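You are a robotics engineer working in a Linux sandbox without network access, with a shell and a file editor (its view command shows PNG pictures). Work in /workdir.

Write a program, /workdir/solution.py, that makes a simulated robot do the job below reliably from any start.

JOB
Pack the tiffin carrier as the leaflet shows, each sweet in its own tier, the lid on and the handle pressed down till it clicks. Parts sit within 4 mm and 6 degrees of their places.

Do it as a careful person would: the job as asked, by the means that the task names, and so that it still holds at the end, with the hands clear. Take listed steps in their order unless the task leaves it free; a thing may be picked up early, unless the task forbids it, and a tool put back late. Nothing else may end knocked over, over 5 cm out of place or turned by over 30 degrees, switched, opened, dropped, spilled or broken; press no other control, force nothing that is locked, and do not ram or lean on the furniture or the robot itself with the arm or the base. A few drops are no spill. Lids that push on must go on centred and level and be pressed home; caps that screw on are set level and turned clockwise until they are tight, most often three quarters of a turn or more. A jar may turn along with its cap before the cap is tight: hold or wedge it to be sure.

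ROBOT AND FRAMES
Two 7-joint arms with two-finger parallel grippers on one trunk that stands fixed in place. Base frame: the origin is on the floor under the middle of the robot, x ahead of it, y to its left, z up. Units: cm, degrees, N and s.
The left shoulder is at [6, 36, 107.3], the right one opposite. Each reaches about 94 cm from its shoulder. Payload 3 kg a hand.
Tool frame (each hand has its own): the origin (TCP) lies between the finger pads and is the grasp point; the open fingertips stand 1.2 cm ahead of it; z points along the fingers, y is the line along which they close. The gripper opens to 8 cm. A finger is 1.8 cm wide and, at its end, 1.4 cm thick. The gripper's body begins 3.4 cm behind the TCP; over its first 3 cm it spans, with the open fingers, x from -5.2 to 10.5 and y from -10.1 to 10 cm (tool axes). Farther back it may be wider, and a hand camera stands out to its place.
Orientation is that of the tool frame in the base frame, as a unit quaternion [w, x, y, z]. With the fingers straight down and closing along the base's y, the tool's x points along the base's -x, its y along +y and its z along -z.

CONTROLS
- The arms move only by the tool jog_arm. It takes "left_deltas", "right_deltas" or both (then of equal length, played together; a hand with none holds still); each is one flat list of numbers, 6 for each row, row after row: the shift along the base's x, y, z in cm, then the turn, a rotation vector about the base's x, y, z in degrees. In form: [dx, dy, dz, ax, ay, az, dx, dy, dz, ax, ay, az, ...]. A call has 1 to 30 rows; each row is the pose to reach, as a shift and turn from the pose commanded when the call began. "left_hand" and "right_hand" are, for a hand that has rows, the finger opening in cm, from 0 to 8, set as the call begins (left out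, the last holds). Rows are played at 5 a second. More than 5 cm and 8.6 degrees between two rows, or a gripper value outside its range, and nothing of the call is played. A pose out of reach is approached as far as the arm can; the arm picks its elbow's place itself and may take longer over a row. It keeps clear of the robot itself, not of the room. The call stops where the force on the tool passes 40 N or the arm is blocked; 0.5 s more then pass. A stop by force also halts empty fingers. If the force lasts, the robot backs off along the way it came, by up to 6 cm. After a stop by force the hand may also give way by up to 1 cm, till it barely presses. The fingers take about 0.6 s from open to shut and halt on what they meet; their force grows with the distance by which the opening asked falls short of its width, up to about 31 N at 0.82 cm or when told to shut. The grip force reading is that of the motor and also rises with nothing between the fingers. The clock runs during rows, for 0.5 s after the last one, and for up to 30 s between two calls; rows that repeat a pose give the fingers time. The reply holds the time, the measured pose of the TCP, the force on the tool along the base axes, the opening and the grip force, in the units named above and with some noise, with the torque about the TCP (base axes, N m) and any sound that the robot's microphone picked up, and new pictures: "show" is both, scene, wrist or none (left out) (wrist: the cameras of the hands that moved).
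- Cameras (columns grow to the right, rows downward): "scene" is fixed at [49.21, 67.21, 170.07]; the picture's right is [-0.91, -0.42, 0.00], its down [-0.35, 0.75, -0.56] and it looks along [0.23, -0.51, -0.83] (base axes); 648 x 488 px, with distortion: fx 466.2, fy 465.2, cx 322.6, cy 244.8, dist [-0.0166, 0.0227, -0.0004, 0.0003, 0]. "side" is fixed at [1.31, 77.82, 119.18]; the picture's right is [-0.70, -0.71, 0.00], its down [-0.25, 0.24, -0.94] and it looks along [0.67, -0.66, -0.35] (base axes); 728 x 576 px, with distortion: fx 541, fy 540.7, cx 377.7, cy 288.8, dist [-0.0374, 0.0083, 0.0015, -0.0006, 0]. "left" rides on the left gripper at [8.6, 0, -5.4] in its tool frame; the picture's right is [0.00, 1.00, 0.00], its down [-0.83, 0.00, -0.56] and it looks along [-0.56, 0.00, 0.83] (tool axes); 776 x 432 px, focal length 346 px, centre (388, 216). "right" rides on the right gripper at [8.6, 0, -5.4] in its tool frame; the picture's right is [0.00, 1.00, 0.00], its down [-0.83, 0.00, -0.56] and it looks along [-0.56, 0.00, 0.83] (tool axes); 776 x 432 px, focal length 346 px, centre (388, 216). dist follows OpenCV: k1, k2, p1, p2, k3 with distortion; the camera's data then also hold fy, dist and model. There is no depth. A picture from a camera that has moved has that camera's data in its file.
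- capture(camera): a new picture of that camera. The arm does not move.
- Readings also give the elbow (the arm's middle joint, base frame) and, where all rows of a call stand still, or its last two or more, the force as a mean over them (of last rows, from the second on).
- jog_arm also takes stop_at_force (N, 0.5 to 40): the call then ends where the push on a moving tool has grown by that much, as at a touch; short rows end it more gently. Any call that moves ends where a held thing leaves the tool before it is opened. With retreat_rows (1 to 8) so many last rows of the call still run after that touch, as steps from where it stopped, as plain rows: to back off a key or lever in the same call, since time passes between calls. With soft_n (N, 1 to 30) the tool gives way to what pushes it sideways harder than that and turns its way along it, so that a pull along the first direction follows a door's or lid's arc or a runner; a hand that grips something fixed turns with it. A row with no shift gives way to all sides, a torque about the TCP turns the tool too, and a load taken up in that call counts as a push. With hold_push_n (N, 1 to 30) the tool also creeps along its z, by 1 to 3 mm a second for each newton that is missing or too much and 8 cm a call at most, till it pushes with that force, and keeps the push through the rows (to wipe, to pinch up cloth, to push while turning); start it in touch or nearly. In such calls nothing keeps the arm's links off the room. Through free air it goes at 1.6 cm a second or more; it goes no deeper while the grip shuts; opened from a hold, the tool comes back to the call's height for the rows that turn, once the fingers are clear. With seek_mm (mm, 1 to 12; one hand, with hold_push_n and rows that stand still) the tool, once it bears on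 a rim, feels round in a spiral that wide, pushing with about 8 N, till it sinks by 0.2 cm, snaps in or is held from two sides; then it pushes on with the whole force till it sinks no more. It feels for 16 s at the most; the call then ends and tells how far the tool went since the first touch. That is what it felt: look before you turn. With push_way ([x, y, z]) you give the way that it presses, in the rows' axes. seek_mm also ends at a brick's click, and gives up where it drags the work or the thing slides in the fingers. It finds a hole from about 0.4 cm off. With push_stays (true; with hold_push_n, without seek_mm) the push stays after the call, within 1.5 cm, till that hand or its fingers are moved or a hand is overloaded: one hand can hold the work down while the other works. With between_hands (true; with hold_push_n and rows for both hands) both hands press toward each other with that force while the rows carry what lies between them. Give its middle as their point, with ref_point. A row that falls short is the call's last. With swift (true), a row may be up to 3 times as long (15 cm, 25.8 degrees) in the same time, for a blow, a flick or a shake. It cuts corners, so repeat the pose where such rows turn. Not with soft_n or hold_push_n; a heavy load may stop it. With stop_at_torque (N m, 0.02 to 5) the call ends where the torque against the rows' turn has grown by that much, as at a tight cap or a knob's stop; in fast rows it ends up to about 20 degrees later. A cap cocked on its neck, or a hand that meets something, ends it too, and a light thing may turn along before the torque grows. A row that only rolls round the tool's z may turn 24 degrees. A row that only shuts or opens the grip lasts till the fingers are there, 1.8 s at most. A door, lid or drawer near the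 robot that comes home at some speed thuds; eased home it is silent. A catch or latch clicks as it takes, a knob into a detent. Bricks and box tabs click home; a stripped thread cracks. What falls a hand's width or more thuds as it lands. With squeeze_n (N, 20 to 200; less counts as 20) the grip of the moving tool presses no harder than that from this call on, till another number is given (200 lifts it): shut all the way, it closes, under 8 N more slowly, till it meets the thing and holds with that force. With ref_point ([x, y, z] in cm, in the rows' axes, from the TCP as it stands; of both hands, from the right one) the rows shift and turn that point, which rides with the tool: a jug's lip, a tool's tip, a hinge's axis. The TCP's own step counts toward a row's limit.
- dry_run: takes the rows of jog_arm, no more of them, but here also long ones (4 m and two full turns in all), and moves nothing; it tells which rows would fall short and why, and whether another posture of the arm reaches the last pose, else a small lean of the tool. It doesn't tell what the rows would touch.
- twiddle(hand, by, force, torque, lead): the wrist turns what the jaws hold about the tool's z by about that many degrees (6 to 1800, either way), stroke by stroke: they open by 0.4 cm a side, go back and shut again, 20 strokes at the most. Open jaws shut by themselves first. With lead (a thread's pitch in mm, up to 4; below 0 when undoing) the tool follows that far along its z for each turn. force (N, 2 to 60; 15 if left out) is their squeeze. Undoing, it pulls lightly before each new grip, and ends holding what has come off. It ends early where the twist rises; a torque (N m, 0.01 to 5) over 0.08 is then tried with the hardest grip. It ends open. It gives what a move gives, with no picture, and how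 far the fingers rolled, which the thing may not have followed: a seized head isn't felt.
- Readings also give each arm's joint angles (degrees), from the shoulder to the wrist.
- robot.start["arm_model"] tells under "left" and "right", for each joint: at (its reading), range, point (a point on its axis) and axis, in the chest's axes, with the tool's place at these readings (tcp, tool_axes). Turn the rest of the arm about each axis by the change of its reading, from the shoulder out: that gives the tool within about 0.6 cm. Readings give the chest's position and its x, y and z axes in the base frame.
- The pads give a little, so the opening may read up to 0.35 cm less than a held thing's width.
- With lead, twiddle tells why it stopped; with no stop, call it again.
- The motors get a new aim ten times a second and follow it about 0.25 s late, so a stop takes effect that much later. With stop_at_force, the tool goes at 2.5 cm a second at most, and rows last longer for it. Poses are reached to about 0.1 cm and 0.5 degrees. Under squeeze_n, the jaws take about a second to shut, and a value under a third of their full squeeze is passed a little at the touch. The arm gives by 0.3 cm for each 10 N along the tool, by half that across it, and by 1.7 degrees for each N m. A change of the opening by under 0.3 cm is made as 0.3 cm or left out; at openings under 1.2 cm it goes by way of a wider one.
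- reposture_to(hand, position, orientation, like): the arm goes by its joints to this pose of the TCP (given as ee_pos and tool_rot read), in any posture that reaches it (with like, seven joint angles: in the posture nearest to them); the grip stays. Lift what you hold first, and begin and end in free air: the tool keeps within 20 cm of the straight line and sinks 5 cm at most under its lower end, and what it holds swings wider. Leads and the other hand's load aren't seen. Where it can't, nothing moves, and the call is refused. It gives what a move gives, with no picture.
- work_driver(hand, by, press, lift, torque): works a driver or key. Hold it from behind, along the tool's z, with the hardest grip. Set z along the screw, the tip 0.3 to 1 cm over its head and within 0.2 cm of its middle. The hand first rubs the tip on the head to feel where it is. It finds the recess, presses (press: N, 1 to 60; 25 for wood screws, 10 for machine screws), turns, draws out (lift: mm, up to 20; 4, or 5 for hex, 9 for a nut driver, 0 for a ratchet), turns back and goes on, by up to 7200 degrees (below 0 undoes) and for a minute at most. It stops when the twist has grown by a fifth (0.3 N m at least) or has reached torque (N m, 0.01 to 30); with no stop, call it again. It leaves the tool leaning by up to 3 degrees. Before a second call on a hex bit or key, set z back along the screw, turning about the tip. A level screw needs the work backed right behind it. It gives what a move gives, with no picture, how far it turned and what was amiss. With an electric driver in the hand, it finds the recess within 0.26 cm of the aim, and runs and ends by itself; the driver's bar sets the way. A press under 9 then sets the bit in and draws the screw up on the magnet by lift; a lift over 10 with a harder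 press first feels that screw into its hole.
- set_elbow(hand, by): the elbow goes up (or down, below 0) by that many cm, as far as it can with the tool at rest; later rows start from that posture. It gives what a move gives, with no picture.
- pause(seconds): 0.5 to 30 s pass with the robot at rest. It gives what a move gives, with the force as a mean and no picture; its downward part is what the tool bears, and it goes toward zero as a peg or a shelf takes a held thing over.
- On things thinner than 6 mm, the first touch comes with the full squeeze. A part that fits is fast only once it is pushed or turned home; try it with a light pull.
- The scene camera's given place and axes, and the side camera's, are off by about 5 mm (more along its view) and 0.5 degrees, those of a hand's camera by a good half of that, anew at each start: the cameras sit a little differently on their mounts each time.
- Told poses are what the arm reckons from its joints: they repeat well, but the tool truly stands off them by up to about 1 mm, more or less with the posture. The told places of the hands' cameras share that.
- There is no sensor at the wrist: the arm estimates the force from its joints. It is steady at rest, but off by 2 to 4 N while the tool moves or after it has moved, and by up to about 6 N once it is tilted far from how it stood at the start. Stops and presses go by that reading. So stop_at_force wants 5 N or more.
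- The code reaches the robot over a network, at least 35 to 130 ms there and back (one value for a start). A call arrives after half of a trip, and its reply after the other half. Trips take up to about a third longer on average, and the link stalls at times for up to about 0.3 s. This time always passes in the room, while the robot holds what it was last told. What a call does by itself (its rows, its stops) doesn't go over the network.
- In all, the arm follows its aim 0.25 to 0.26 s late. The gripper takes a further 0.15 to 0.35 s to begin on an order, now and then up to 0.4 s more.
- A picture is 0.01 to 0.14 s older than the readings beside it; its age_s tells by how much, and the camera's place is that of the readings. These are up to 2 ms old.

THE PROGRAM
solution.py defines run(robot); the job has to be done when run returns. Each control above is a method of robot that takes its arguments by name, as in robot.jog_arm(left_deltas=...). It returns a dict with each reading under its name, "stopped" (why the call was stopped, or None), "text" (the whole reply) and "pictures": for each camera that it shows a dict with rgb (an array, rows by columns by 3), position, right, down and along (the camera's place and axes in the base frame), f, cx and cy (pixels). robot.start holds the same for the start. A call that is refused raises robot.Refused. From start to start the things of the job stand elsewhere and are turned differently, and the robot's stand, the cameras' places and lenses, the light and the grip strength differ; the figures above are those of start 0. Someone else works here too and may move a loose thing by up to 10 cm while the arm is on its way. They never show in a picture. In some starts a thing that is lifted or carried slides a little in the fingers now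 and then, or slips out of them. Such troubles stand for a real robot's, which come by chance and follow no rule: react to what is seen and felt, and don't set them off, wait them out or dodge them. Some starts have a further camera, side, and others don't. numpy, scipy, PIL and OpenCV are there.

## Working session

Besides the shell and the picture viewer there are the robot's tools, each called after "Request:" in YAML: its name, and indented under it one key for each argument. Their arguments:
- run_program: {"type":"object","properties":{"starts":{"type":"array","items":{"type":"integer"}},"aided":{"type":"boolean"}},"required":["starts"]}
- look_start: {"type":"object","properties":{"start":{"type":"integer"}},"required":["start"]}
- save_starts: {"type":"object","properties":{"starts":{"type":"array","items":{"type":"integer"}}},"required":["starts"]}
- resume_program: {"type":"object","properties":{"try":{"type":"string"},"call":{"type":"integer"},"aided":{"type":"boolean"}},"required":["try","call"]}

Start 0 reads:
time_s: 0.0
left_ee_pos: [40.72, 5.42, 106.57]
left_tool_rot: [0.0, 0.0, 1.0, 0.0]
left_contact_force: [0.0, 0.0, 0.0]
left_moment: [0.0, 0.0, 0.0]
left_width: 8.0
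left_gripper_force: 0.1
left_joint angles: [31.5, -14.3, 9.4, 135.1, 2.7, 59.1, 39.3]
left_elbow: [5.31, 34.8, 139.9]
right_ee_pos: [49.51, -35.33, 99.47]
right_tool_rot: [0.0, 0.0, 1.0, 0.0]
right_contact_force: [0.0, 0.0, 0.0]
right_moment: [0.0, 0.0, 0.0]
right_width: 8.0
right_gripper_force: 0.0
right_joint angles: [-0.3, -13.3, 1.2, 145.7, 0.4, 47.6, 0.6]
right_elbow: [6.79, -35.8, 139.92]
chest position: [-0.0, 0.01, 107.3]
chest axes: [[1.0, 0.0, 0.0], [0.0, 1.0, 0.0], [0.0, 0.0, 1.0]]
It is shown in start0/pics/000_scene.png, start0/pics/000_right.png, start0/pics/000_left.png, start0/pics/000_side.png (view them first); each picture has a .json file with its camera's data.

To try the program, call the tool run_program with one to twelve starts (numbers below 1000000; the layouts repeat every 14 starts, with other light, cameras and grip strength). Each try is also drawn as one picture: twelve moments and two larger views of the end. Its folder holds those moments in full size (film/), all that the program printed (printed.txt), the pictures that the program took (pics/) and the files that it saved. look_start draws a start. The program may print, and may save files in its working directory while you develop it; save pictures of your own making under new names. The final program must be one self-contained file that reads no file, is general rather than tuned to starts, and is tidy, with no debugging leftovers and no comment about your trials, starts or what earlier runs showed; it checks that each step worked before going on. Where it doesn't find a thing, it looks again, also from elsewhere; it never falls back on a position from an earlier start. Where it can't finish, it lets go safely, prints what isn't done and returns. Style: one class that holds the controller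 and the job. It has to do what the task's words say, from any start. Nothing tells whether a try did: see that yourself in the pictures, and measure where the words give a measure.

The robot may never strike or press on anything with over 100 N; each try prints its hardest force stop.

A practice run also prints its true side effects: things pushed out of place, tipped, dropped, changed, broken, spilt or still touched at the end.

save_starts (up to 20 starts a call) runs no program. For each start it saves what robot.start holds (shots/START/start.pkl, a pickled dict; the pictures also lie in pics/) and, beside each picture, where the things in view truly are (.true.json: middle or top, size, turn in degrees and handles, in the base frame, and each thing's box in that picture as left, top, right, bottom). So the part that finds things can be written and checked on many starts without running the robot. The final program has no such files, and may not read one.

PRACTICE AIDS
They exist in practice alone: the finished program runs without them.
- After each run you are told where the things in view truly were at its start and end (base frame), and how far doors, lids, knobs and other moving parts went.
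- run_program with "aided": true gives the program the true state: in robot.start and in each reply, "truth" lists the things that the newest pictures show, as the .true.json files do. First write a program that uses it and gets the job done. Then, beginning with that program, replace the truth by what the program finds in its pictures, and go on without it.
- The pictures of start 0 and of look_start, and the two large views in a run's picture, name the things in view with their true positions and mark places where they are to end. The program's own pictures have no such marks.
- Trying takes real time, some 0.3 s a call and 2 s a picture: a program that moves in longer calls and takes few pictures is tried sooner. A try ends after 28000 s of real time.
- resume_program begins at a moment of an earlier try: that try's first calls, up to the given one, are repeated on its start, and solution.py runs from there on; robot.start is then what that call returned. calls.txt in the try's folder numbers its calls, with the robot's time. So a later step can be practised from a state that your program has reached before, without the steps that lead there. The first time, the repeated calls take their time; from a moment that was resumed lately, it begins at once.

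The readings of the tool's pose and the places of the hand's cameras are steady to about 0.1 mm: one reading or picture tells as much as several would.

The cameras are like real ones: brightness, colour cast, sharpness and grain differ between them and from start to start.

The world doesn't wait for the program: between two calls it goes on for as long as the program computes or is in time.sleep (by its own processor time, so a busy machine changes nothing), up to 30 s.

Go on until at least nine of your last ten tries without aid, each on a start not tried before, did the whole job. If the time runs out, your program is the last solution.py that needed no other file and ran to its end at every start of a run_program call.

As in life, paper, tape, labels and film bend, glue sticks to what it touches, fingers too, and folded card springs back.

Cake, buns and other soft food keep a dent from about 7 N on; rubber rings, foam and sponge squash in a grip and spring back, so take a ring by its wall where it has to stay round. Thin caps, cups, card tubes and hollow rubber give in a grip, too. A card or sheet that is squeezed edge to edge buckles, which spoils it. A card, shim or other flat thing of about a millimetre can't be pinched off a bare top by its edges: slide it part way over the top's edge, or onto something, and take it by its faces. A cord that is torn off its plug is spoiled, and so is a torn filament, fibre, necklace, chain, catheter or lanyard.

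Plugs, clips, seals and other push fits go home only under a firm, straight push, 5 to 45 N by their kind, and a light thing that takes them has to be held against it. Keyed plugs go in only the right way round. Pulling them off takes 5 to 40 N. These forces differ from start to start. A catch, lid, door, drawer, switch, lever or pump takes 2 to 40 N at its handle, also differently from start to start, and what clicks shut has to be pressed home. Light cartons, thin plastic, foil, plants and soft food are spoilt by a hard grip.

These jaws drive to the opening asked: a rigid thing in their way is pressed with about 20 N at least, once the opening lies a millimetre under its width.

```bash
cd /workdir; ls -laR . | head -50; for f in start0/pics/*.json; do echo $f; cat $f; echo; done; nproc; free -g; python3 -V
```

```text
.:
total 16
drwxr-xr-x  4 agent agent 4096 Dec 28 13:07 .
drwxr-xr-x 22 root  root  4096 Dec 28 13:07 ..
drwxr-xr-x  2 agent agent 4096 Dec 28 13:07 pics
drwxr-xr-x  3 agent agent 4096 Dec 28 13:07 start0

./pics:
total 8
drwxr-xr-x 2 agent agent 4096 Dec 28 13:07 .
drwxr-xr-x 4 agent agent 4096 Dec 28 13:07 ..

./start0:
total 12
drwxr-xr-x 3 agent agent 4096 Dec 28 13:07 .
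drwxr-xr-x 4 agent agent 4096 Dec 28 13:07 ..
drwxr-xr-x 2 agent agent 4096 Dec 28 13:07 pics

./start0/pics:
total 1784
drwxr-xr-x 2 agent agent   4096 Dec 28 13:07 .
drwxr-xr-x 3 agent agent   4096 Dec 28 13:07 ..
-rw-r--r-- 1 agent agent    191 Jan  1  1970 000_left.json
-rw-r--r-- 1 agent agent 423066 Jan  1  1970 000_left.png
-rw-r--r-- 1 agent agent    194 Jan  1  1970 000_right.json
-rw-r--r-- 1 agent agent 397986 Jan  1  1970 000_right.png
-rw-r--r-- 1 agent agent    276 Jan  1  1970 000_scene.json
-rw-r--r-- 1 agent agent 417836 Jan  1  1970 000_scene.png
-rw-r--r-- 1 agent agent    275 Jan  1  1970 000_side.json
-rw-r--r-- 1 agent agent 549172 Jan  1  1970 000_side.png
start0/pics/000_left.json
{"position": [32.1, 5.41, 111.88], "right": [-0.0011, 1.0, 0.0003], "down": [0.8263, 0.0008, 0.5632], "along": [0.5632, 0.0009, -0.8264], "f": 346.5, "cx": 388.0, "cy": 216.0, "age_s": 0.043}
start0/pics/000_right.json
{"position": [40.92, -35.26, 104.89], "right": [-0.0011, 1.0, 0.0008], "down": [0.8263, 0.0005, 0.5632], "along": [0.5632, 0.0013, -0.8263], "f": 346.5, "cx": 388.0, "cy": 216.0, "age_s": 0.024}
start0/pics/000_scene.json
{"position": [49.21, 67.21, 170.07], "right": [-0.9081, -0.4189, 0.0], "down": [-0.3475, 0.7534, -0.5582], "along": [0.2338, -0.5069, -0.8297], "f": 466.2, "cx": 322.6, "cy": 244.8, "fy": 465.2, "dist": [-0.0166, 0.0227, -0.0004, 0.0003, 0], "model": "radial", "age_s": 0.051}
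start0/pics/000_side.json
{"position": [1.31, 77.82, 119.18], "right": [-0.7039, -0.7103, 0.0], "down": [-0.2467, 0.2445, -0.9378], "along": [0.6661, -0.6601, -0.3473], "f": 541.0, "cx": 377.7, "cy": 288.8, "fy": 540.7, "dist": [-0.0374, 0.0083, 0.0015, -0.0006, 0], "model": "radial", "age_s": 0.073}
2
               total        used        free      shared  buff/cache   available
Mem:               3           0           3           0           0           3
Swap:              0           0           0
Python 3.13.15
```

View /workdir/start0/pics/000_scene.png

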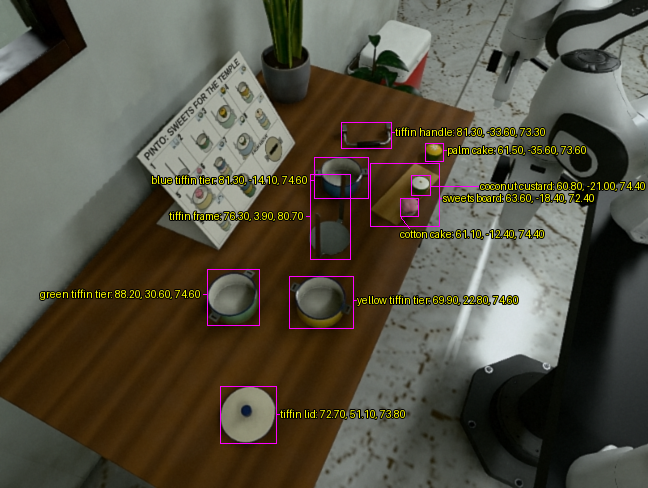

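View /workdir/start0/pics/000_right.png

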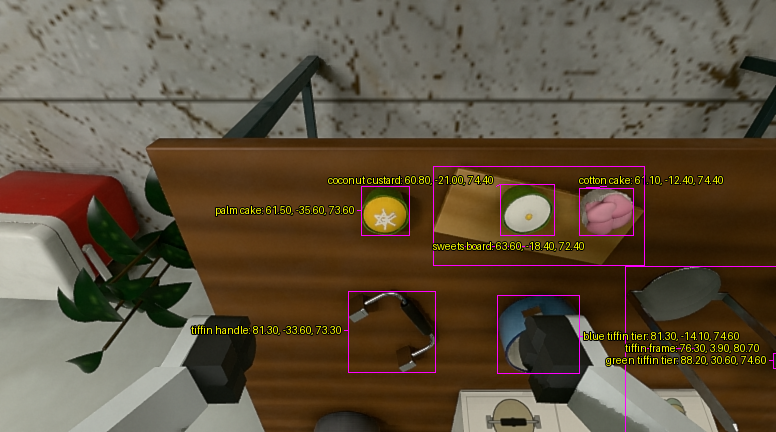

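View /workdir/start0/pics/000_left.png

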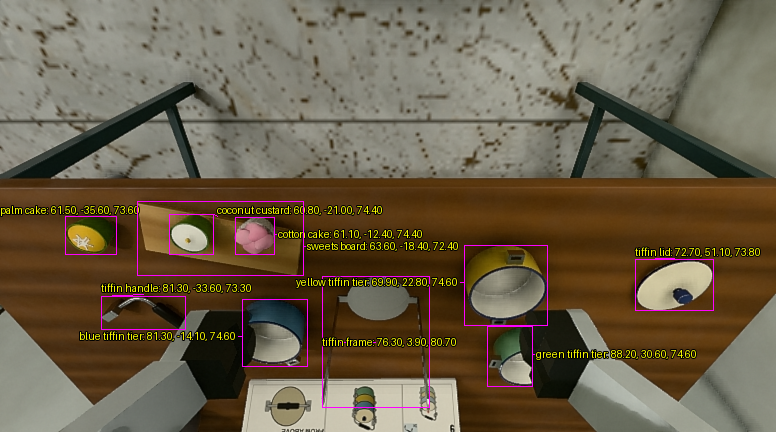

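View /workdir/start0/pics/000_side.png

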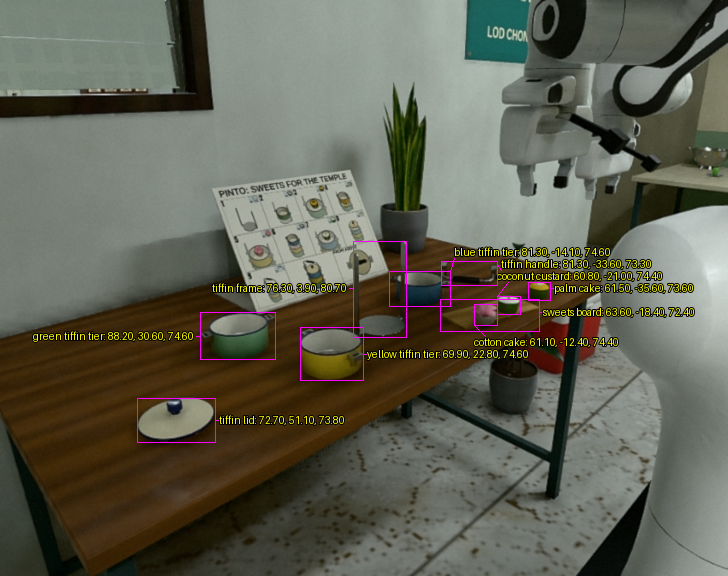

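Request:
save_starts:
  starts: [0,1,2,3,4,5,6,7,8,9,10,11,12,13]

```text
shots/0: start.pkl, pics/000_scene.true.json, pics/000_right.true.json, pics/000_left.true.json, pics/000_side.true.json
shots/1: start.pkl, pics/000_scene.true.json, pics/000_right.true.json, pics/000_left.true.json, pics/000_side.true.json
shots/2: start.pkl, pics/000_scene.true.json, pics/000_right.true.json, pics/000_left.true.json, pics/000_side.true.json
shots/3: start.pkl, pics/000_scene.true.json, pics/000_right.true.json, pics/000_left.true.json, pics/000_side.true.json
shots/4: start.pkl, pics/000_scene.true.json, pics/000_right.true.json, pics/000_left.true.json, pics/000_side.true.json
shots/5: start.pkl, pics/000_scene.true.json, pics/000_right.true.json, pics/000_left.true.json, pics/000_side.true.json
shots/6: start.pkl, pics/000_scene.true.json, pics/000_right.true.json, pics/000_left.true.json, pics/000_side.true.json
shots/7: start.pkl, pics/000_scene.true.json, pics/000_right.true.json, pics/000_left.true.json, pics/000_side.true.json
shots/8: start.pkl, pics/000_scene.true.json, pics/000_right.true.json, pics/000_left.true.json, pics/000_side.true.json
shots/9: start.pkl, pics/000_scene.true.json, pics/000_right.true.json, pics/000_left.true.json, pics/000_side.true.json
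shots/10: start.pkl, pics/000_scene.true.json, pics/000_right.true.json, pics/000_left.true.json, pics/000_side.true.json
shots/11: start.pkl, pics/000_scene.true.json, pics/000_right.true.json, pics/000_left.true.json, pics/000_side.true.json
shots/12: start.pkl, pics/000_scene.true.json, pics/000_right.true.json, pics/000_left.true.json, pics/000_side.true.json
shots/13: start.pkl, pics/000_scene.true.json, pics/000_right.true.json, pics/000_left.true.json, pics/000_side.true.json
```

```bash
cd /workdir; ls -R shots/0 shots/1; cat shots/0/pics/000_scene.true.json; echo; python3 -c "
import pickle
d=pickle.load(open('shots/0/start.pkl','rb'))
for k,v in d.items():
    if k=='pictures':
        for c,p in v.items(): print(c,{a:(b if a!='rgb' else b.shape) for a,b in p.items()})
    else: print(k,repr(v))
"; pip list 2>/dev/null
```

```text
shots/0:
pics
start.pkl

shots/0/pics:
000_left.json
000_left.png
000_left.true.json
000_right.json
000_right.png
000_right.true.json
000_scene.json
000_scene.png
000_scene.true.json
000_side.json
000_side.png
000_side.true.json

shots/1:
pics
start.pkl

shots/1/pics:
000_left.json
000_left.png
000_left.true.json
000_right.json
000_right.png
000_right.true.json
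000_scene.json
000_scene.png
000_scene.true.json
000_side.json
000_side.png
000_side.true.json
{"time_s": 0.0, "things": [{"name": "tiffin frame", "centre": [76.3, 3.9, 80.7], "size": [13.5, 10.4, 17.5], "yaw": -92.0, "tilt": 0, "foot_top_z": [72.0, 89.5], "box": [310, 174, 350, 259]}, {"name": "green tiffin tier", "centre": [88.2, 30.6, 74.6], "size": [14.5, 11.1, 5.2], "yaw": -96.0, "tilt": 0, "foot_top_z": [72.0, 77.2], "box": [207, 269, 259, 325]}, {"name": "palm cake", "centre": [61.5, -35.6, 73.6], "size": [5.0, 5.0, 3.3], "yaw": 131.0, "tilt": 0, "foot_top_z": [72.0, 75.3], "box": [425, 143, 443, 161]}, {"name": "yellow tiffin tier", "centre": [69.9, 22.8, 74.6], "size": [14.5, 11.1, 5.2], "yaw": -180.0, "tilt": 0, "foot_top_z": [72.0, 77.2], "box": [289, 276, 353, 328]}, {"name": "cotton cake", "centre": [61.1, -12.4, 74.4], "size": [5.0, 5.0, 3.3], "yaw": 113.0, "tilt": 0, "foot_top_z": [72.8, 76.1], "box": [400, 198, 418, 216]}, {"name": "blue tiffin tier", "centre": [81.3, -14.1, 74.6], "size": [14.5, 11.1, 5.2], "yaw": -152.0, "tilt": 0, "foot_top_z": [72.0, 77.2], "box": [314, 157, 368, 198]}, {"name": "coconut custard", "centre": [60.8, -21.0, 74.4], "size": [5.0, 5.0, 3.3], "yaw": 173.0, "tilt": 0, "foot_top_z": [72.8, 76.1], "box": [411, 175, 430, 195]}, {"name": "tiffin lid", "centre": [72.7, 51.1, 73.8], "size": [11.0, 11.0, 3.6], "yaw": -52.0, "tilt": 0, "foot_top_z": [72.0, 75.6], "box": [220, 386, 276, 443]}, {"name": "tiffin handle", "centre": [81.3, -33.6, 73.3], "size": [14.5, 3.0, 7.5], "yaw": -150.0, "tilt": 98, "foot_top_z": [71.3, 75.3], "box": [341, 122, 391, 148]}, {"name": "sweets board", "centre": [63.6, -18.4, 72.4], "size": [22.0, 8.4, 0.8], "yaw": -104.0, "tilt": 0, "foot_top_z": [72.0, 72.8], "box": [370, 163, 439, 226]}]}
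stopped None
text 'time_s: 0.0\nleft_ee_pos: [40.72, 5.42, 106.57]\nleft_tool_rot: [0.0, 0.0, 1.0, 0.0]\nleft_contact_force: [0.0, 0.0, 0.0]\nleft_moment: [0.0, 0.0, 0.0]\nleft_width: 8.0\nleft_gripper_force: 0.1\nleft_joint angles: [31.5, -14.3, 9.4, 135.1, 2.7, 59.1, 39.3]\nleft_elbow: [5.31, 34.8, 139.9]\nright_ee_pos: [49.51, -35.33, 99.47]\nright_tool_rot: [0.0, 0.0, 1.0, 0.0]\nright_contact_force: [0.0, 0.0, 0.0]\nright_moment: [0.0, 0.0, 0.0]\nright_width: 8.0\nright_gripper_force: 0.0\nright_joint angles: [-0.3, -13.3, 1.2, 145.7, 0.4, 47.6, 0.6]\nright_elbow: [6.79, -35.8, 139.92]\nchest position: [-0.0, 0.01, 107.3]\nchest axes: [[1.0, 0.0, 0.0], [0.0, 1.0, 0.0], [0.0, 0.0, 1.0]]'
time_s 0.0
left_ee_pos [40.72, 5.42, 106.57]
left_tool_rot [0.0, 0.0, 1.0, 0.0]
left_contact_force [0.0, 0.0, 0.0]
left_moment [0.0, 0.0, 0.0]
left_width 8.0
left_gripper_force 0.1
left_joint angles [31.5, -14.3, 9.4, 135.1, 2.7, 59.1, 39.3]
left_elbow [5.31, 34.8, 139.9]
right_ee_pos [49.51, -35.33, 99.47]
right_tool_rot [0.0, 0.0, 1.0, 0.0]
right_contact_force [0.0, 0.0, 0.0]
right_moment [0.0, 0.0, 0.0]
right_width 8.0
right_gripper_force 0.0
right_joint angles [-0.3, -13.3, 1.2, 145.7, 0.4, 47.6, 0.6]
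right_elbow [6.79, -35.8, 139.92]
chest position [-0.0, 0.01, 107.3]
chest axes [[1.0, 0.0, 0.0], [0.0, 1.0, 0.0], [0.0, 0.0, 1.0]]
scene {'position': array([ 49.21,  67.21, 170.07]), 'right': array([-0.9081, -0.4189,  0.    ]), 'down': array([-0.3475,  0.7534, -0.5582]), 'along': array([ 0.2338, -0.5069, -0.8297]), 'f': 466.2, 'cx': 322.6, 'cy': 244.8, 'fy': 465.2, 'dist': array([-0.0166,  0.0227, -0.0004,  0.0003,  0.    ]), 'model': 'radial', 'age_s': 0.051, 'rgb': (488, 648, 3)}
right {'position': array([ 40.92, -35.26, 104.89]), 'right': array([-1.1e-03,  1.0e+00,  8.0e-04]), 'down': array([8.263e-01, 5.000e-04, 5.632e-01]), 'along': array([ 0.5632,  0.0013, -0.8263]), 'f': 346.5, 'cx': 388.0, 'cy': 216.0, 'age_s': 0.024, 'rgb': (432, 776, 3)}
left {'position': array([ 32.1 ,   5.41, 111.88]), 'right': array([-1.1e-03,  1.0e+00,  3.0e-04]), 'down': array([8.263e-01, 8.000e-04, 5.632e-01]), 'along': array([ 0.5632,  0.0009, -0.8264]), 'f': 346.5, 'cx': 388.0, 'cy': 216.0, 'age_s': 0.043, 'rgb': (432, 776, 3)}
side {'position': array([  1.31,  77.82, 119.18]), 'right': array([-0.7039, -0.7103,  0.    ]), 'down': array([-0.2467,  0.2445, -0.9378]), 'along': array([ 0.6661, -0.6601, -0.3473]), 'f': 541.0, 'cx': 377.7, 'cy': 288.8, 'fy': 540.7, 'dist': array([-0.0374,  0.0083,  0.0015, -0.0006,  0.    ]), 'model': 'radial', 'age_s': 0.073, 'rgb': (576, 728, 3)}
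arm_model {'left': {'at': [31.55, -14.34, 9.4, 135.12, 2.7, 59.05, 39.27], 'range': [[-164.0, 164.0], [-99.0, 99.0], [-164.0, 164.0], [6.0, 174.0], [-164.0, 164.0], [-33.0, 179.0], [-209.0, 119.0]], 'point': [[6.0, 36.0, 0.0], [6.0, 36.0, 0.0], [-0.67, 40.09, 30.62], [5.35, 34.82, 32.63], [33.88, 10.99, 19.96], [33.88, 10.99, 19.96], [40.69, 5.42, 9.26]], 'axis': [[0.0, 0.0, -1.0], [0.5232, 0.8522, 0.0], [0.211, -0.1295, -0.9689], [0.651, 0.758, 0.0404], [-0.664, 0.5429, 0.5141], [0.633, 0.7742, 0.0], [-0.0001, 0.0001, 1.0]], 'slides': [False, False, False, False, False, False, False], 'tcp': [40.7, 5.42, -0.74], 'tool_axes': [[-1.0, 0.0, -0.0001], [0.0, 1.0, -0.0001], [0.0001, -0.0001, -1.0]]}, 'right': {'at': [-0.31, -13.29, 1.2, 145.65, 0.4, 47.62, 0.59], 'range': [[-164.0, 164.0], [-99.0, 99.0], [-164.0, 164.0], [6.0, 174.0], [-164.0, 164.0], [-33.0, 179.0], [-209.0, 119.0]], 'point': [[6.0, -36.0, 0.0], [6.0, -36.0, 0.0], [-1.27, -35.96, 30.75], [6.76, -35.83, 32.65], [40.69, -35.42, 12.87], [40.69, -35.42, 12.87], [49.5, -35.32, 2.17]], 'axis': [[0.0, 0.0, 1.0], [0.0053, 1.0, 0.0], [-0.2299, 0.0012, 0.9732], [-0.015, 0.9999, -0.0048], [0.7389, 0.0078, -0.6738], [-0.0102, 1.0, 0.0004], [0.0003, 0.0004, -1.0]], 'slides': [False, False, False, False, False, False, False], 'tcp': [49.5, -35.32, -7.83], 'tool_axes': [[-1.0, 0.0001, -0.0003], [0.0001, 1.0, 0.0004], [0.0003, 0.0004, -1.0]]}}
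```

```bash
cd /workdir; python3 -c "
import json,glob,pickle
for s in range(14):
    T={}
    for f in glob.glob(f'shots/{s}/pics/*.true.json'):
        for t in json.load(open(f))['things']: T[t['name']]=t
    d=pickle.load(open(f'shots/{s}/start.pkl','rb'))
    print('---',s,d['left_ee_pos'],d['left_tool_rot'],d['right_ee_pos'],d['right_tool_rot'],d['chest position'],d['pictures']['scene']['position'],list(d['pictures']))
    for n in sorted(T):
        t=T[n]; print('  ',n.ljust(20),t['centre'],t['size'],t['yaw'],t['tilt'],t['foot_top_z'],{k:v for k,v in t.items() if k not in ('name','centre','size','yaw','tilt','foot_top_z','box')})
"
python3 -c "
from PIL import Image
for c in ['scene','side']:
  for g in range(4):
    ims=[Image.open(f'/workdir/shots/{s}/pics/000_{c}.png') for s in range(g*4,min(14,g*4+4))]
    w=max(i.width for i in ims);h=max(i.height for i in ims)
    M=Image.new('RGB',(2*w,2*h))
    for i,im in enumerate(ims): M.paste(im,((i%2)*w,(i//2)*h))
    M.save(f'/tmp/{c}{g}.png')
"
```

```text
--- 0 [40.72, 5.42, 106.57] [0.0, 0.0, 1.0, 0.0] [49.51, -35.33, 99.47] [0.0, 0.0, 1.0, 0.0] [-0.0, 0.01, 107.3] [ 49.21  67.21 170.07] ['scene', 'right', 'left', 'side']
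   blue tiffin tier     [81.3, -14.1, 74.6] [14.5, 11.1, 5.2] -152.0 0 [72.0, 77.2] {}
   coconut custard      [60.8, -21.0, 74.4] [5.0, 5.0, 3.3] 173.0 0 [72.8, 76.1] {}
   cotton cake          [61.1, -12.4, 74.4] [5.0, 5.0, 3.3] 113.0 0 [72.8, 76.1] {}
   green tiffin tier    [88.2, 30.6, 74.6] [14.5, 11.1, 5.2] -96.0 0 [72.0, 77.2] {}
   palm cake            [61.5, -35.6, 73.6] [5.0, 5.0, 3.3] 131.0 0 [72.0, 75.3] {}
   sweets board         [63.6, -18.4, 72.4] [22.0, 8.4, 0.8] -104.0 0 [72.0, 72.8] {}
   tiffin frame         [76.3, 3.9, 80.7] [13.5, 10.4, 17.5] -92.0 0 [72.0, 89.5] {}
   tiffin handle        [81.3, -33.6, 73.3] [14.5, 3.0, 7.5] -150.0 98 [71.3, 75.3] {}
   tiffin lid           [72.7, 51.1, 73.8] [11.0, 11.0, 3.6] -52.0 0 [72.0, 75.6] {}
   yellow tiffin tier   [69.9, 22.8, 74.6] [14.5, 11.1, 5.2] -180.0 0 [72.0, 77.2] {}
--- 1 [63.74, 19.02, 101.93] [0.0, 0.0, 1.0, 0.0] [64.36, -25.71, 108.23] [0.0, 0.0, 1.0, 0.0] [-0.01, 0.01, 107.29] [ 38.77  86.04 146.16] ['scene', 'right', 'left', 'side']
   blue tiffin tier     [85.4, -3.4, 74.6] [14.5, 11.1, 5.2] -86.0 0 [72.0, 77.2] {}
   coconut custard      [66.4, 25.8, 73.6] [5.0, 5.0, 3.3] 72.0 0 [72.0, 75.3] {}
   cotton cake          [61.8, -14.0, 74.4] [5.0, 5.0, 3.3] 171.0 0 [72.8, 76.1] {}
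   green tiffin tier    [84.0, 28.2, 74.6] [14.5, 11.1, 5.2] -108.0 0 [72.0, 77.2] {}
   palm cake            [62.9, -25.4, 74.1] [5.0, 5.0, 3.3] 52.0 14 [71.6, 76.5] {}
   sweets board         [62.4, -12.6, 72.4] [22.0, 8.4, 0.8] -84.0 0 [72.0, 72.8] {}
   tiffin frame         [71.6, 10.5, 80.7] [13.5, 10.4, 17.5] 84.0 0 [72.0, 89.5] {}
   tiffin handle        [78.5, -21.3, 73.3] [14.5, 3.0, 7.5] 161.0 98 [71.3, 75.3] {}
   tiffin lid           [82.1, 48.7, 73.8] [11.0, 11.0, 3.6] 146.0 0 [72.0, 75.6] {}
   yellow tiffin tier   [64.8, 41.8, 74.6] [14.5, 11.1, 5.2] -78.0 0 [72.0, 77.2] {}
--- 2 [47.77, 20.52, 107.32] [0.0, 0.004, 1.0, 0.002] [57.6, -18.66, 107.23] [0.0, 0.0, 1.0, 0.0] [-0.0, 0.0, 107.3] [ 62.88  98.16 151.14] ['scene', 'right', 'left', 'side']
   blue tiffin tier     [83.7, 5.9, 74.6] [14.5, 11.1, 5.2] -31.0 0 [72.0, 77.2] {}
   coconut custard      [58.9, -1.8, 73.6] [5.0, 5.0, 3.3] -68.0 0 [72.0, 75.3] {}
   cotton cake          [65.0, 20.9, 74.4] [5.0, 5.0, 3.3] -179.0 0 [72.8, 76.1] {}
   green tiffin tier    [81.2, 59.3, 74.6] [14.5, 11.1, 5.2] 71.0 0 [72.0, 77.2] {}
   palm cake            [71.2, -18.1, 73.6] [5.0, 5.0, 3.3] 16.0 0 [72.0, 75.3] {}
   sweets board         [65.9, 10.1, 72.4] [22.0, 8.4, 0.8] -76.0 0 [72.0, 72.8] {}
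   tiffin frame         [82.5, 24.8, 80.7] [13.5, 10.4, 17.5] 26.0 0 [72.0, 89.5] {}
   tiffin handle        [90.3, -14.6, 73.3] [14.5, 3.0, 7.5] 140.0 98 [71.3, 75.3] {}
   tiffin lid           [63.7, 63.3, 73.8] [11.0, 11.0, 3.6] -72.0 0 [72.0, 75.6] {}
   yellow tiffin tier   [71.4, 41.3, 74.6] [14.5, 11.1, 5.2] 168.0 0 [72.0, 77.2] {}
--- 3 [61.68, 23.92, 107.09] [0.0, 0.0, 1.0, 0.0] [52.93, -19.34, 105.18] [0.0, -0.001, 1.0, 0.0] [0.01, -0.01, 107.31] [ 31.88  80.62 161.01] ['scene', 'right', 'left', 'side']
   blue tiffin tier     [82.0, -8.0, 74.6] [14.5, 11.1, 5.2] -23.0 0 [72.0, 77.2] {}
   coconut custard      [58.8, 18.6, 73.6] [5.0, 5.0, 3.3] 89.0 0 [72.0, 75.3] {}
   cotton cake          [66.6, 16.9, 73.6] [5.0, 5.0, 3.3] -112.0 0 [72.0, 75.3] {}
   green tiffin tier    [84.9, 32.8, 74.6] [14.5, 11.1, 5.2] -174.0 0 [72.0, 77.2] {}
   palm cake            [66.0, -19.3, 74.1] [5.0, 5.0, 3.3] 74.0 14 [71.7, 76.5] {}
   sweets board         [64.6, -6.8, 72.4] [22.0, 8.4, 0.8] -85.0 0 [72.0, 72.8] {}
   tiffin frame         [80.9, 12.3, 80.7] [13.5, 10.4, 17.5] -84.0 0 [72.0, 89.5] {}
   tiffin handle        [79.7, -23.0, 73.3] [14.5, 3.0, 7.5] 170.0 98 [71.3, 75.3] {}
   tiffin lid           [86.5, 56.3, 73.8] [11.0, 11.0, 3.6] 140.0 0 [72.0, 75.6] {}
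   yellow tiffin tier   [65.6, 31.6, 74.6] [14.5, 11.1, 5.2] -24.0 0 [72.0, 77.2] {}
--- 4 [57.0, 14.16, 102.88] [0.0, 0.0, 1.0, 0.0] [59.12, -35.62, 98.38] [0.0, 0.0, 1.0, 0.0] [0.01, -0.01, 107.29] [ 89.85  74.94 157.69] ['scene', 'right', 'left', 'side']
   blue tiffin tier     [86.7, -7.3, 74.6] [14.5, 11.1, 5.2] 105.0 0 [72.0, 77.2] {}
   coconut custard      [74.9, -22.6, 73.6] [5.0, 5.0, 3.3] 96.0 0 [72.0, 75.3] {}
   cotton cake          [59.9, -9.9, 74.4] [5.0, 5.0, 3.3] 47.0 0 [72.8, 76.1] {}
   green tiffin tier    [87.6, 38.8, 74.6] [14.5, 11.1, 5.2] 74.0 0 [72.0, 77.2] {}
   palm cake            [74.7, -31.9, 73.6] [5.0, 5.0, 3.3] 152.0 0 [72.0, 75.3] {}
   sweets board         [61.5, -2.7, 72.4] [22.0, 8.4, 0.8] -91.0 0 [72.0, 72.8] {}
   tiffin frame         [83.0, 14.7, 80.7] [13.5, 10.4, 17.5] 151.0 0 [72.0, 89.5] {}
   tiffin handle        [71.8, -3.6, 73.3] [14.5, 3.0, 7.5] 87.0 98 [71.3, 75.3] {}
   tiffin lid           [70.8, 52.0, 73.8] [11.0, 11.0, 3.6] -179.0 0 [72.0, 75.6] {}
   yellow tiffin tier   [65.8, 34.5, 74.6] [14.5, 11.1, 5.2] 4.0 0 [72.0, 77.2] {}
--- 5 [64.16, 23.68, 101.97] [0.0, 0.0, 1.0, 0.0] [45.85, -26.19, 103.88] [0.0, 0.001, 1.0, 0.001] [0.0, -0.02, 107.29] [ 31.83  91.3  143.87] ['scene', 'right', 'left', 'side']
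   blue tiffin tier     [79.2, -12.7, 74.6] [14.5, 11.1, 5.2] -88.0 0 [72.0, 77.2] {}
   coconut custard      [60.8, -22.6, 74.1] [5.0, 5.0, 3.3] 69.0 15 [71.7, 76.5] {}
   cotton cake          [57.7, -11.5, 73.6] [5.0, 5.0, 3.3] -47.0 0 [72.0, 75.3] {}
   green tiffin tier    [82.9, 34.5, 74.6] [14.5, 11.1, 5.2] 5.0 0 [72.0, 77.2] {}
   palm cake            [67.9, 6.7, 73.6] [5.0, 5.0, 3.3] 141.0 0 [72.0, 75.3] {}
   sweets board         [64.5, -10.0, 72.4] [22.0, 8.4, 0.8] -90.0 0 [72.0, 72.8] {}
   tiffin frame         [81.7, 13.3, 80.7] [13.5, 10.4, 17.5] 107.0 0 [72.0, 89.5] {}
   tiffin handle        [79.6, -30.0, 73.3] [14.5, 3.0, 7.5] -148.0 98 [71.3, 75.3] {}
   tiffin lid           [90.7, 50.8, 73.8] [11.0, 11.0, 3.6] 180.0 0 [72.0, 75.6] {}
   yellow tiffin tier   [64.1, 23.4, 74.6] [14.5, 11.1, 5.2] -36.0 0 [72.0, 77.2] {}
--- 6 [55.34, 25.52, 100.45] [0.0, 0.0, 1.0, 0.0] [62.44, -23.81, 106.94] [0.0, 0.0, 1.0, 0.0] [0.02, -0.01, 107.31] [ 57.63  74.63 160.32] ['scene', 'right', 'left', 'side']
   blue tiffin tier     [79.8, -13.1, 74.6] [14.5, 11.1, 5.2] -164.0 0 [72.0, 77.2] {}
   coconut custard      [66.1, 3.9, 73.6] [5.0, 5.0, 3.3] -127.0 0 [72.0, 75.3] {}
   cotton cake          [62.8, 12.6, 73.6] [5.0, 5.0, 3.3] 58.0 0 [72.0, 75.3] {}
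   green tiffin tier    [85.9, 29.7, 74.6] [14.5, 11.1, 5.2] 10.0 0 [72.0, 77.2] {}
   palm cake            [65.7, -15.0, 74.4] [5.0, 5.0, 3.3] 54.0 0 [72.8, 76.1] {}
   sweets board         [65.3, -16.1, 72.4] [22.0, 8.4, 0.8] -90.0 0 [72.0, 72.8] {}
   tiffin frame         [82.7, 10.3, 80.7] [13.5, 10.4, 17.5] 100.0 0 [72.0, 89.5] {}
   tiffin handle        [81.7, -33.7, 73.3] [14.5, 3.0, 7.5] 8.0 98 [71.3, 75.3] {}
   tiffin lid           [73.9, 48.9, 73.8] [11.0, 11.0, 3.6] -48.0 0 [72.0, 75.6] {}
   yellow tiffin tier   [63.2, 28.7, 74.6] [14.5, 11.1, 5.2] -121.0 0 [72.0, 77.2] {}
--- 7 [55.07, 30.57, 108.24] [0.0, 0.0, 1.0, 0.0] [55.04, -20.53, 100.66] [0.0, 0.0, 1.0, 0.0] [0.0, 0.01, 107.29] [ 47.39  92.09 145.81] ['scene', 'right', 'left', 'side']
   blue tiffin tier     [87.0, -2.4, 74.6] [14.5, 11.1, 5.2] -89.0 0 [72.0, 77.2] {}
   coconut custard      [65.2, -10.0, 74.4] [5.0, 5.0, 3.3] -42.0 0 [72.8, 76.1] {}
   cotton cake          [71.6, 13.2, 73.6] [5.0, 5.0, 3.3] 92.0 0 [72.0, 75.3] {}
   green tiffin tier    [85.2, 37.1, 74.6] [14.5, 11.1, 5.2] 20.0 0 [72.0, 77.2] {}
   palm cake            [63.1, 5.2, 73.6] [5.0, 5.0, 3.3] -22.0 0 [72.0, 75.3] {}
   sweets board         [68.7, -12.4, 72.4] [22.0, 8.4, 0.8] -79.0 0 [72.0, 72.8] {}
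   tiffin frame         [83.4, 18.8, 80.7] [13.5, 10.4, 17.5] -110.0 0 [72.0, 89.5] {}
   tiffin handle        [90.1, -20.8, 73.3] [14.5, 3.0, 7.5] 1.0 98 [71.3, 75.3] {}
   tiffin lid           [70.0, 55.9, 73.8] [11.0, 11.0, 3.6] 119.0 0 [72.0, 75.6] {}
   yellow tiffin tier   [66.2, 29.1, 74.6] [14.5, 11.1, 5.2] -68.0 0 [72.0, 77.2] {}
--- 8 [51.26, 29.19, 105.46] [0.0, 0.0, 1.0, 0.0] [54.87, -22.25, 107.42] [0.001, 0.0, 1.0, 0.0] [0.0, 0.02, 107.29] [ 86.62  86.23 158.55] ['scene', 'right', 'left', 'side']
   blue tiffin tier     [81.5, -1.6, 74.6] [14.5, 11.1, 5.2] -91.0 0 [72.0, 77.2] {}
   coconut custard      [71.9, -25.2, 73.6] [5.0, 5.0, 3.3] -157.0 0 [72.0, 75.3] {}
   cotton cake          [58.8, 2.9, 74.1] [5.0, 5.0, 3.3] -121.0 15 [71.6, 76.6] {}
   green tiffin tier    [79.8, 39.8, 74.6] [14.5, 11.1, 5.2] 156.0 0 [72.0, 77.2] {}
   palm cake            [60.3, 19.3, 73.6] [5.0, 5.0, 3.3] 69.0 0 [72.0, 75.3] {}
   sweets board         [64.5, -5.0, 72.4] [22.0, 8.4, 0.8] -90.0 0 [72.0, 72.8] {}
   tiffin frame         [82.8, 16.9, 80.7] [13.5, 10.4, 17.5] 146.0 0 [72.0, 89.5] {}
   tiffin handle        [85.2, -22.1, 73.3] [14.5, 3.0, 7.5] -116.0 98 [71.3, 75.3] {}
   tiffin lid           [80.0, 57.0, 73.8] [11.0, 11.0, 3.6] -109.0 0 [72.0, 75.6] {}
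   yellow tiffin tier   [62.3, 35.6, 74.6] [14.5, 11.1, 5.2] 101.0 0 [72.0, 77.2] {}
--- 9 [53.4, 21.55, 100.98] [0.001, -0.001, 1.0, 0.0] [51.67, -20.13, 100.59] [0.0, 0.0, 1.0, 0.0] [0.01, 0.0, 107.3] [-29.42 130.3  178.77] ['scene', 'right', 'left', 'side']
   blue tiffin tier     [83.1, -6.7, 74.6] [14.5, 11.1, 5.2] -175.0 0 [72.0, 77.2] {}
   coconut custard      [57.5, -5.5, 73.6] [5.0, 5.0, 3.3] -110.0 0 [72.0, 75.3] {}
   cotton cake          [84.1, 28.1, 73.6] [5.0, 5.0, 3.3] 39.0 0 [72.0, 75.3] {}
   green tiffin tier    [82.9, 48.9, 74.6] [14.5, 11.1, 5.2] 53.0 0 [72.0, 77.2] {}
   palm cake            [63.9, 4.4, 73.6] [5.0, 5.0, 3.3] -104.0 0 [72.0, 75.3] {}
   sweets board         [64.5, -10.0, 72.4] [22.0, 8.4, 0.8] -90.0 0 [72.0, 72.8] {}
   tiffin frame         [81.2, 12.1, 80.7] [13.5, 10.4, 17.5] -20.0 0 [72.0, 89.5] {}
   tiffin handle        [78.1, -23.5, 73.3] [14.5, 3.0, 7.5] -138.0 98 [71.3, 75.3] {}
   tiffin lid           [64.9, 45.3, 73.8] [11.0, 11.0, 3.6] -29.0 0 [72.0, 75.6] {}
   yellow tiffin tier   [64.2, 17.5, 74.6] [14.5, 11.1, 5.2] 101.0 0 [72.0, 77.2] {}
--- 10 [62.04, 23.34, 103.77] [0.0, 0.0, 1.0, 0.001] [46.85, -21.12, 98.35] [0.0, 0.0, 1.0, 0.0] [0.01, -0.0, 107.3] [ 56.64 -69.88 140.48] ['scene', 'right', 'left', 'side']
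   blue tiffin tier     [86.2, -8.6, 74.6] [14.5, 11.1, 5.2] 135.0 0 [72.0, 77.2] {}
   coconut custard      [76.2, -26.5, 73.6] [5.0, 5.0, 3.3] -65.0 0 [72.0, 75.3] {}
   cotton cake          [80.6, 18.9, 73.6] [5.0, 5.0, 3.3] -113.0 0 [72.0, 75.3] {}
   green tiffin tier    [85.9, 32.8, 74.6] [14.5, 11.1, 5.2] -133.0 0 [72.0, 77.2] {}
   palm cake            [67.2, -24.3, 74.4] [5.0, 5.0, 3.3] -167.0 0 [72.8, 76.1] {}
   sweets board         [64.2, -14.9, 72.4] [22.0, 8.4, 0.8] -87.0 0 [72.0, 72.8] {}
   tiffin frame         [66.1, 7.8, 80.7] [13.5, 10.4, 17.5] -154.0 0 [72.0, 89.5] {}
   tiffin handle        [91.0, -28.6, 73.3] [14.5, 3.0, 7.5] -147.0 98 [71.3, 75.3] {}
   tiffin lid           [66.4, 51.5, 73.8] [11.0, 11.0, 3.6] -4.0 0 [72.0, 75.6] {}
   yellow tiffin tier   [64.5, 30.7, 74.6] [14.5, 11.1, 5.2] 106.0 0 [72.0, 77.2] {}
--- 11 [61.82, 28.99, 106.26] [0.0, -0.001, 1.0, 0.0] [57.82, -26.36, 102.88] [0.0, 0.0, 1.0, 0.0] [0.02, 0.01, 107.31] [ 23.61  70.84 153.36] ['scene', 'right', 'left', 'side']
   blue tiffin tier     [78.7, -9.1, 74.6] [14.5, 11.1, 5.2] 177.0 0 [72.0, 77.2] {}
   coconut custard      [77.0, 1.6, 73.6] [5.0, 5.0, 3.3] 81.0 0 [72.0, 75.3] {}
   cotton cake          [63.7, 18.6, 73.6] [5.0, 5.0, 3.3] -6.0 0 [72.0, 75.3] {}
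   green tiffin tier    [90.4, 23.9, 74.6] [14.5, 11.1, 5.2] -93.0 0 [72.0, 77.2] {}
   palm cake            [61.1, 2.8, 74.1] [5.0, 5.0, 3.3] -87.0 13 [71.9, 76.3] {}
   sweets board         [64.5, -10.0, 72.4] [22.0, 8.4, 0.8] -90.0 0 [72.0, 72.8] {}
   tiffin frame         [75.6, 15.6, 80.7] [13.5, 10.4, 17.5] -82.0 0 [72.0, 89.5] {}
   tiffin handle        [76.9, -27.9, 73.3] [14.5, 3.0, 7.5] 116.0 98 [71.3, 75.3] {}
   tiffin lid           [77.7, 52.9, 73.8] [11.0, 11.0, 3.6] -75.0 0 [72.0, 75.6] {}
   yellow tiffin tier   [67.6, 33.6, 74.6] [14.5, 11.1, 5.2] 13.0 0 [72.0, 77.2] {}
--- 12 [61.08, 24.35, 98.87] [0.0, 0.0, 1.0, 0.0] [58.2, -23.91, 99.19] [0.0, 0.0, 1.0, 0.0] [0.0, 0.01, 107.31] [ 60.96 -56.63 163.68] ['scene', 'right', 'left', 'side']
   blue tiffin tier     [88.3, -8.4, 74.6] [14.5, 11.1, 5.2] -24.0 0 [72.0, 77.2] {}
   coconut custard      [70.5, -16.6, 74.2] [5.0, 5.0, 3.3] -49.0 20 [71.5, 76.9] {}
   cotton cake          [78.5, 13.0, 73.6] [5.0, 5.0, 3.3] -46.0 0 [72.0, 75.3] {}
   green tiffin tier    [91.7, 30.4, 74.6] [14.5, 11.1, 5.2] -87.0 0 [72.0, 77.2] {}
   palm cake            [68.6, -33.7, 73.6] [5.0, 5.0, 3.3] -34.0 0 [72.0, 75.3] {}
   sweets board         [65.4, -14.9, 72.4] [22.0, 8.4, 0.8] -90.0 0 [72.0, 72.8] {}
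   tiffin frame         [65.0, 27.8, 80.7] [13.5, 10.4, 17.5] -30.0 0 [72.0, 89.5] {}
   tiffin handle        [84.0, -25.5, 73.3] [14.5, 3.0, 7.5] -22.0 98 [71.3, 75.3] {}
   tiffin lid           [76.6, 52.1, 73.8] [11.0, 11.0, 3.6] -150.0 0 [72.0, 75.6] {}
   yellow tiffin tier   [63.3, 5.8, 74.6] [14.5, 11.1, 5.2] -85.0 0 [72.0, 77.2] {}
--- 13 [51.94, 22.38, 105.52] [0.0, 0.0, 1.0, 0.0] [47.49, -27.09, 108.6] [0.0, 0.0, 1.0, 0.0] [0.02, -0.01, 107.31] [ 27.64  84.78 150.01] ['scene', 'right', 'left', 'side']
   blue tiffin tier     [77.7, -11.4, 74.6] [14.5, 11.1, 5.2] -108.0 0 [72.0, 77.2] {}
   coconut custard      [62.3, 11.5, 73.6] [5.0, 5.0, 3.3] -7.0 0 [72.0, 75.3] {}
   cotton cake          [64.4, 0.7, 73.6] [5.0, 5.0, 3.3] 74.0 0 [72.0, 75.3] {}
   green tiffin tier    [82.8, 31.8, 74.6] [14.5, 11.1, 5.2] -144.0 0 [72.0, 77.2] {}
   palm cake            [58.3, -25.1, 74.0] [5.0, 5.0, 3.3] 174.0 13 [71.8, 76.3] {}
   sweets board         [64.5, -15.0, 72.4] [22.0, 8.4, 0.8] -90.0 0 [72.0, 72.8] {}
   tiffin frame         [78.6, 12.2, 80.7] [13.5, 10.4, 17.5] 47.0 0 [72.0, 89.5] {}
   tiffin handle        [91.1, -30.9, 73.3] [14.5, 3.0, 7.5] 140.0 98 [71.3, 75.3] {}
   tiffin lid           [83.5, 54.7, 73.8] [11.0, 11.0, 3.6] -96.0 0 [72.0, 75.6] {}
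   yellow tiffin tier   [64.1, 32.8, 74.6] [14.5, 11.1, 5.2] -112.0 0 [72.0, 77.2] {}
```

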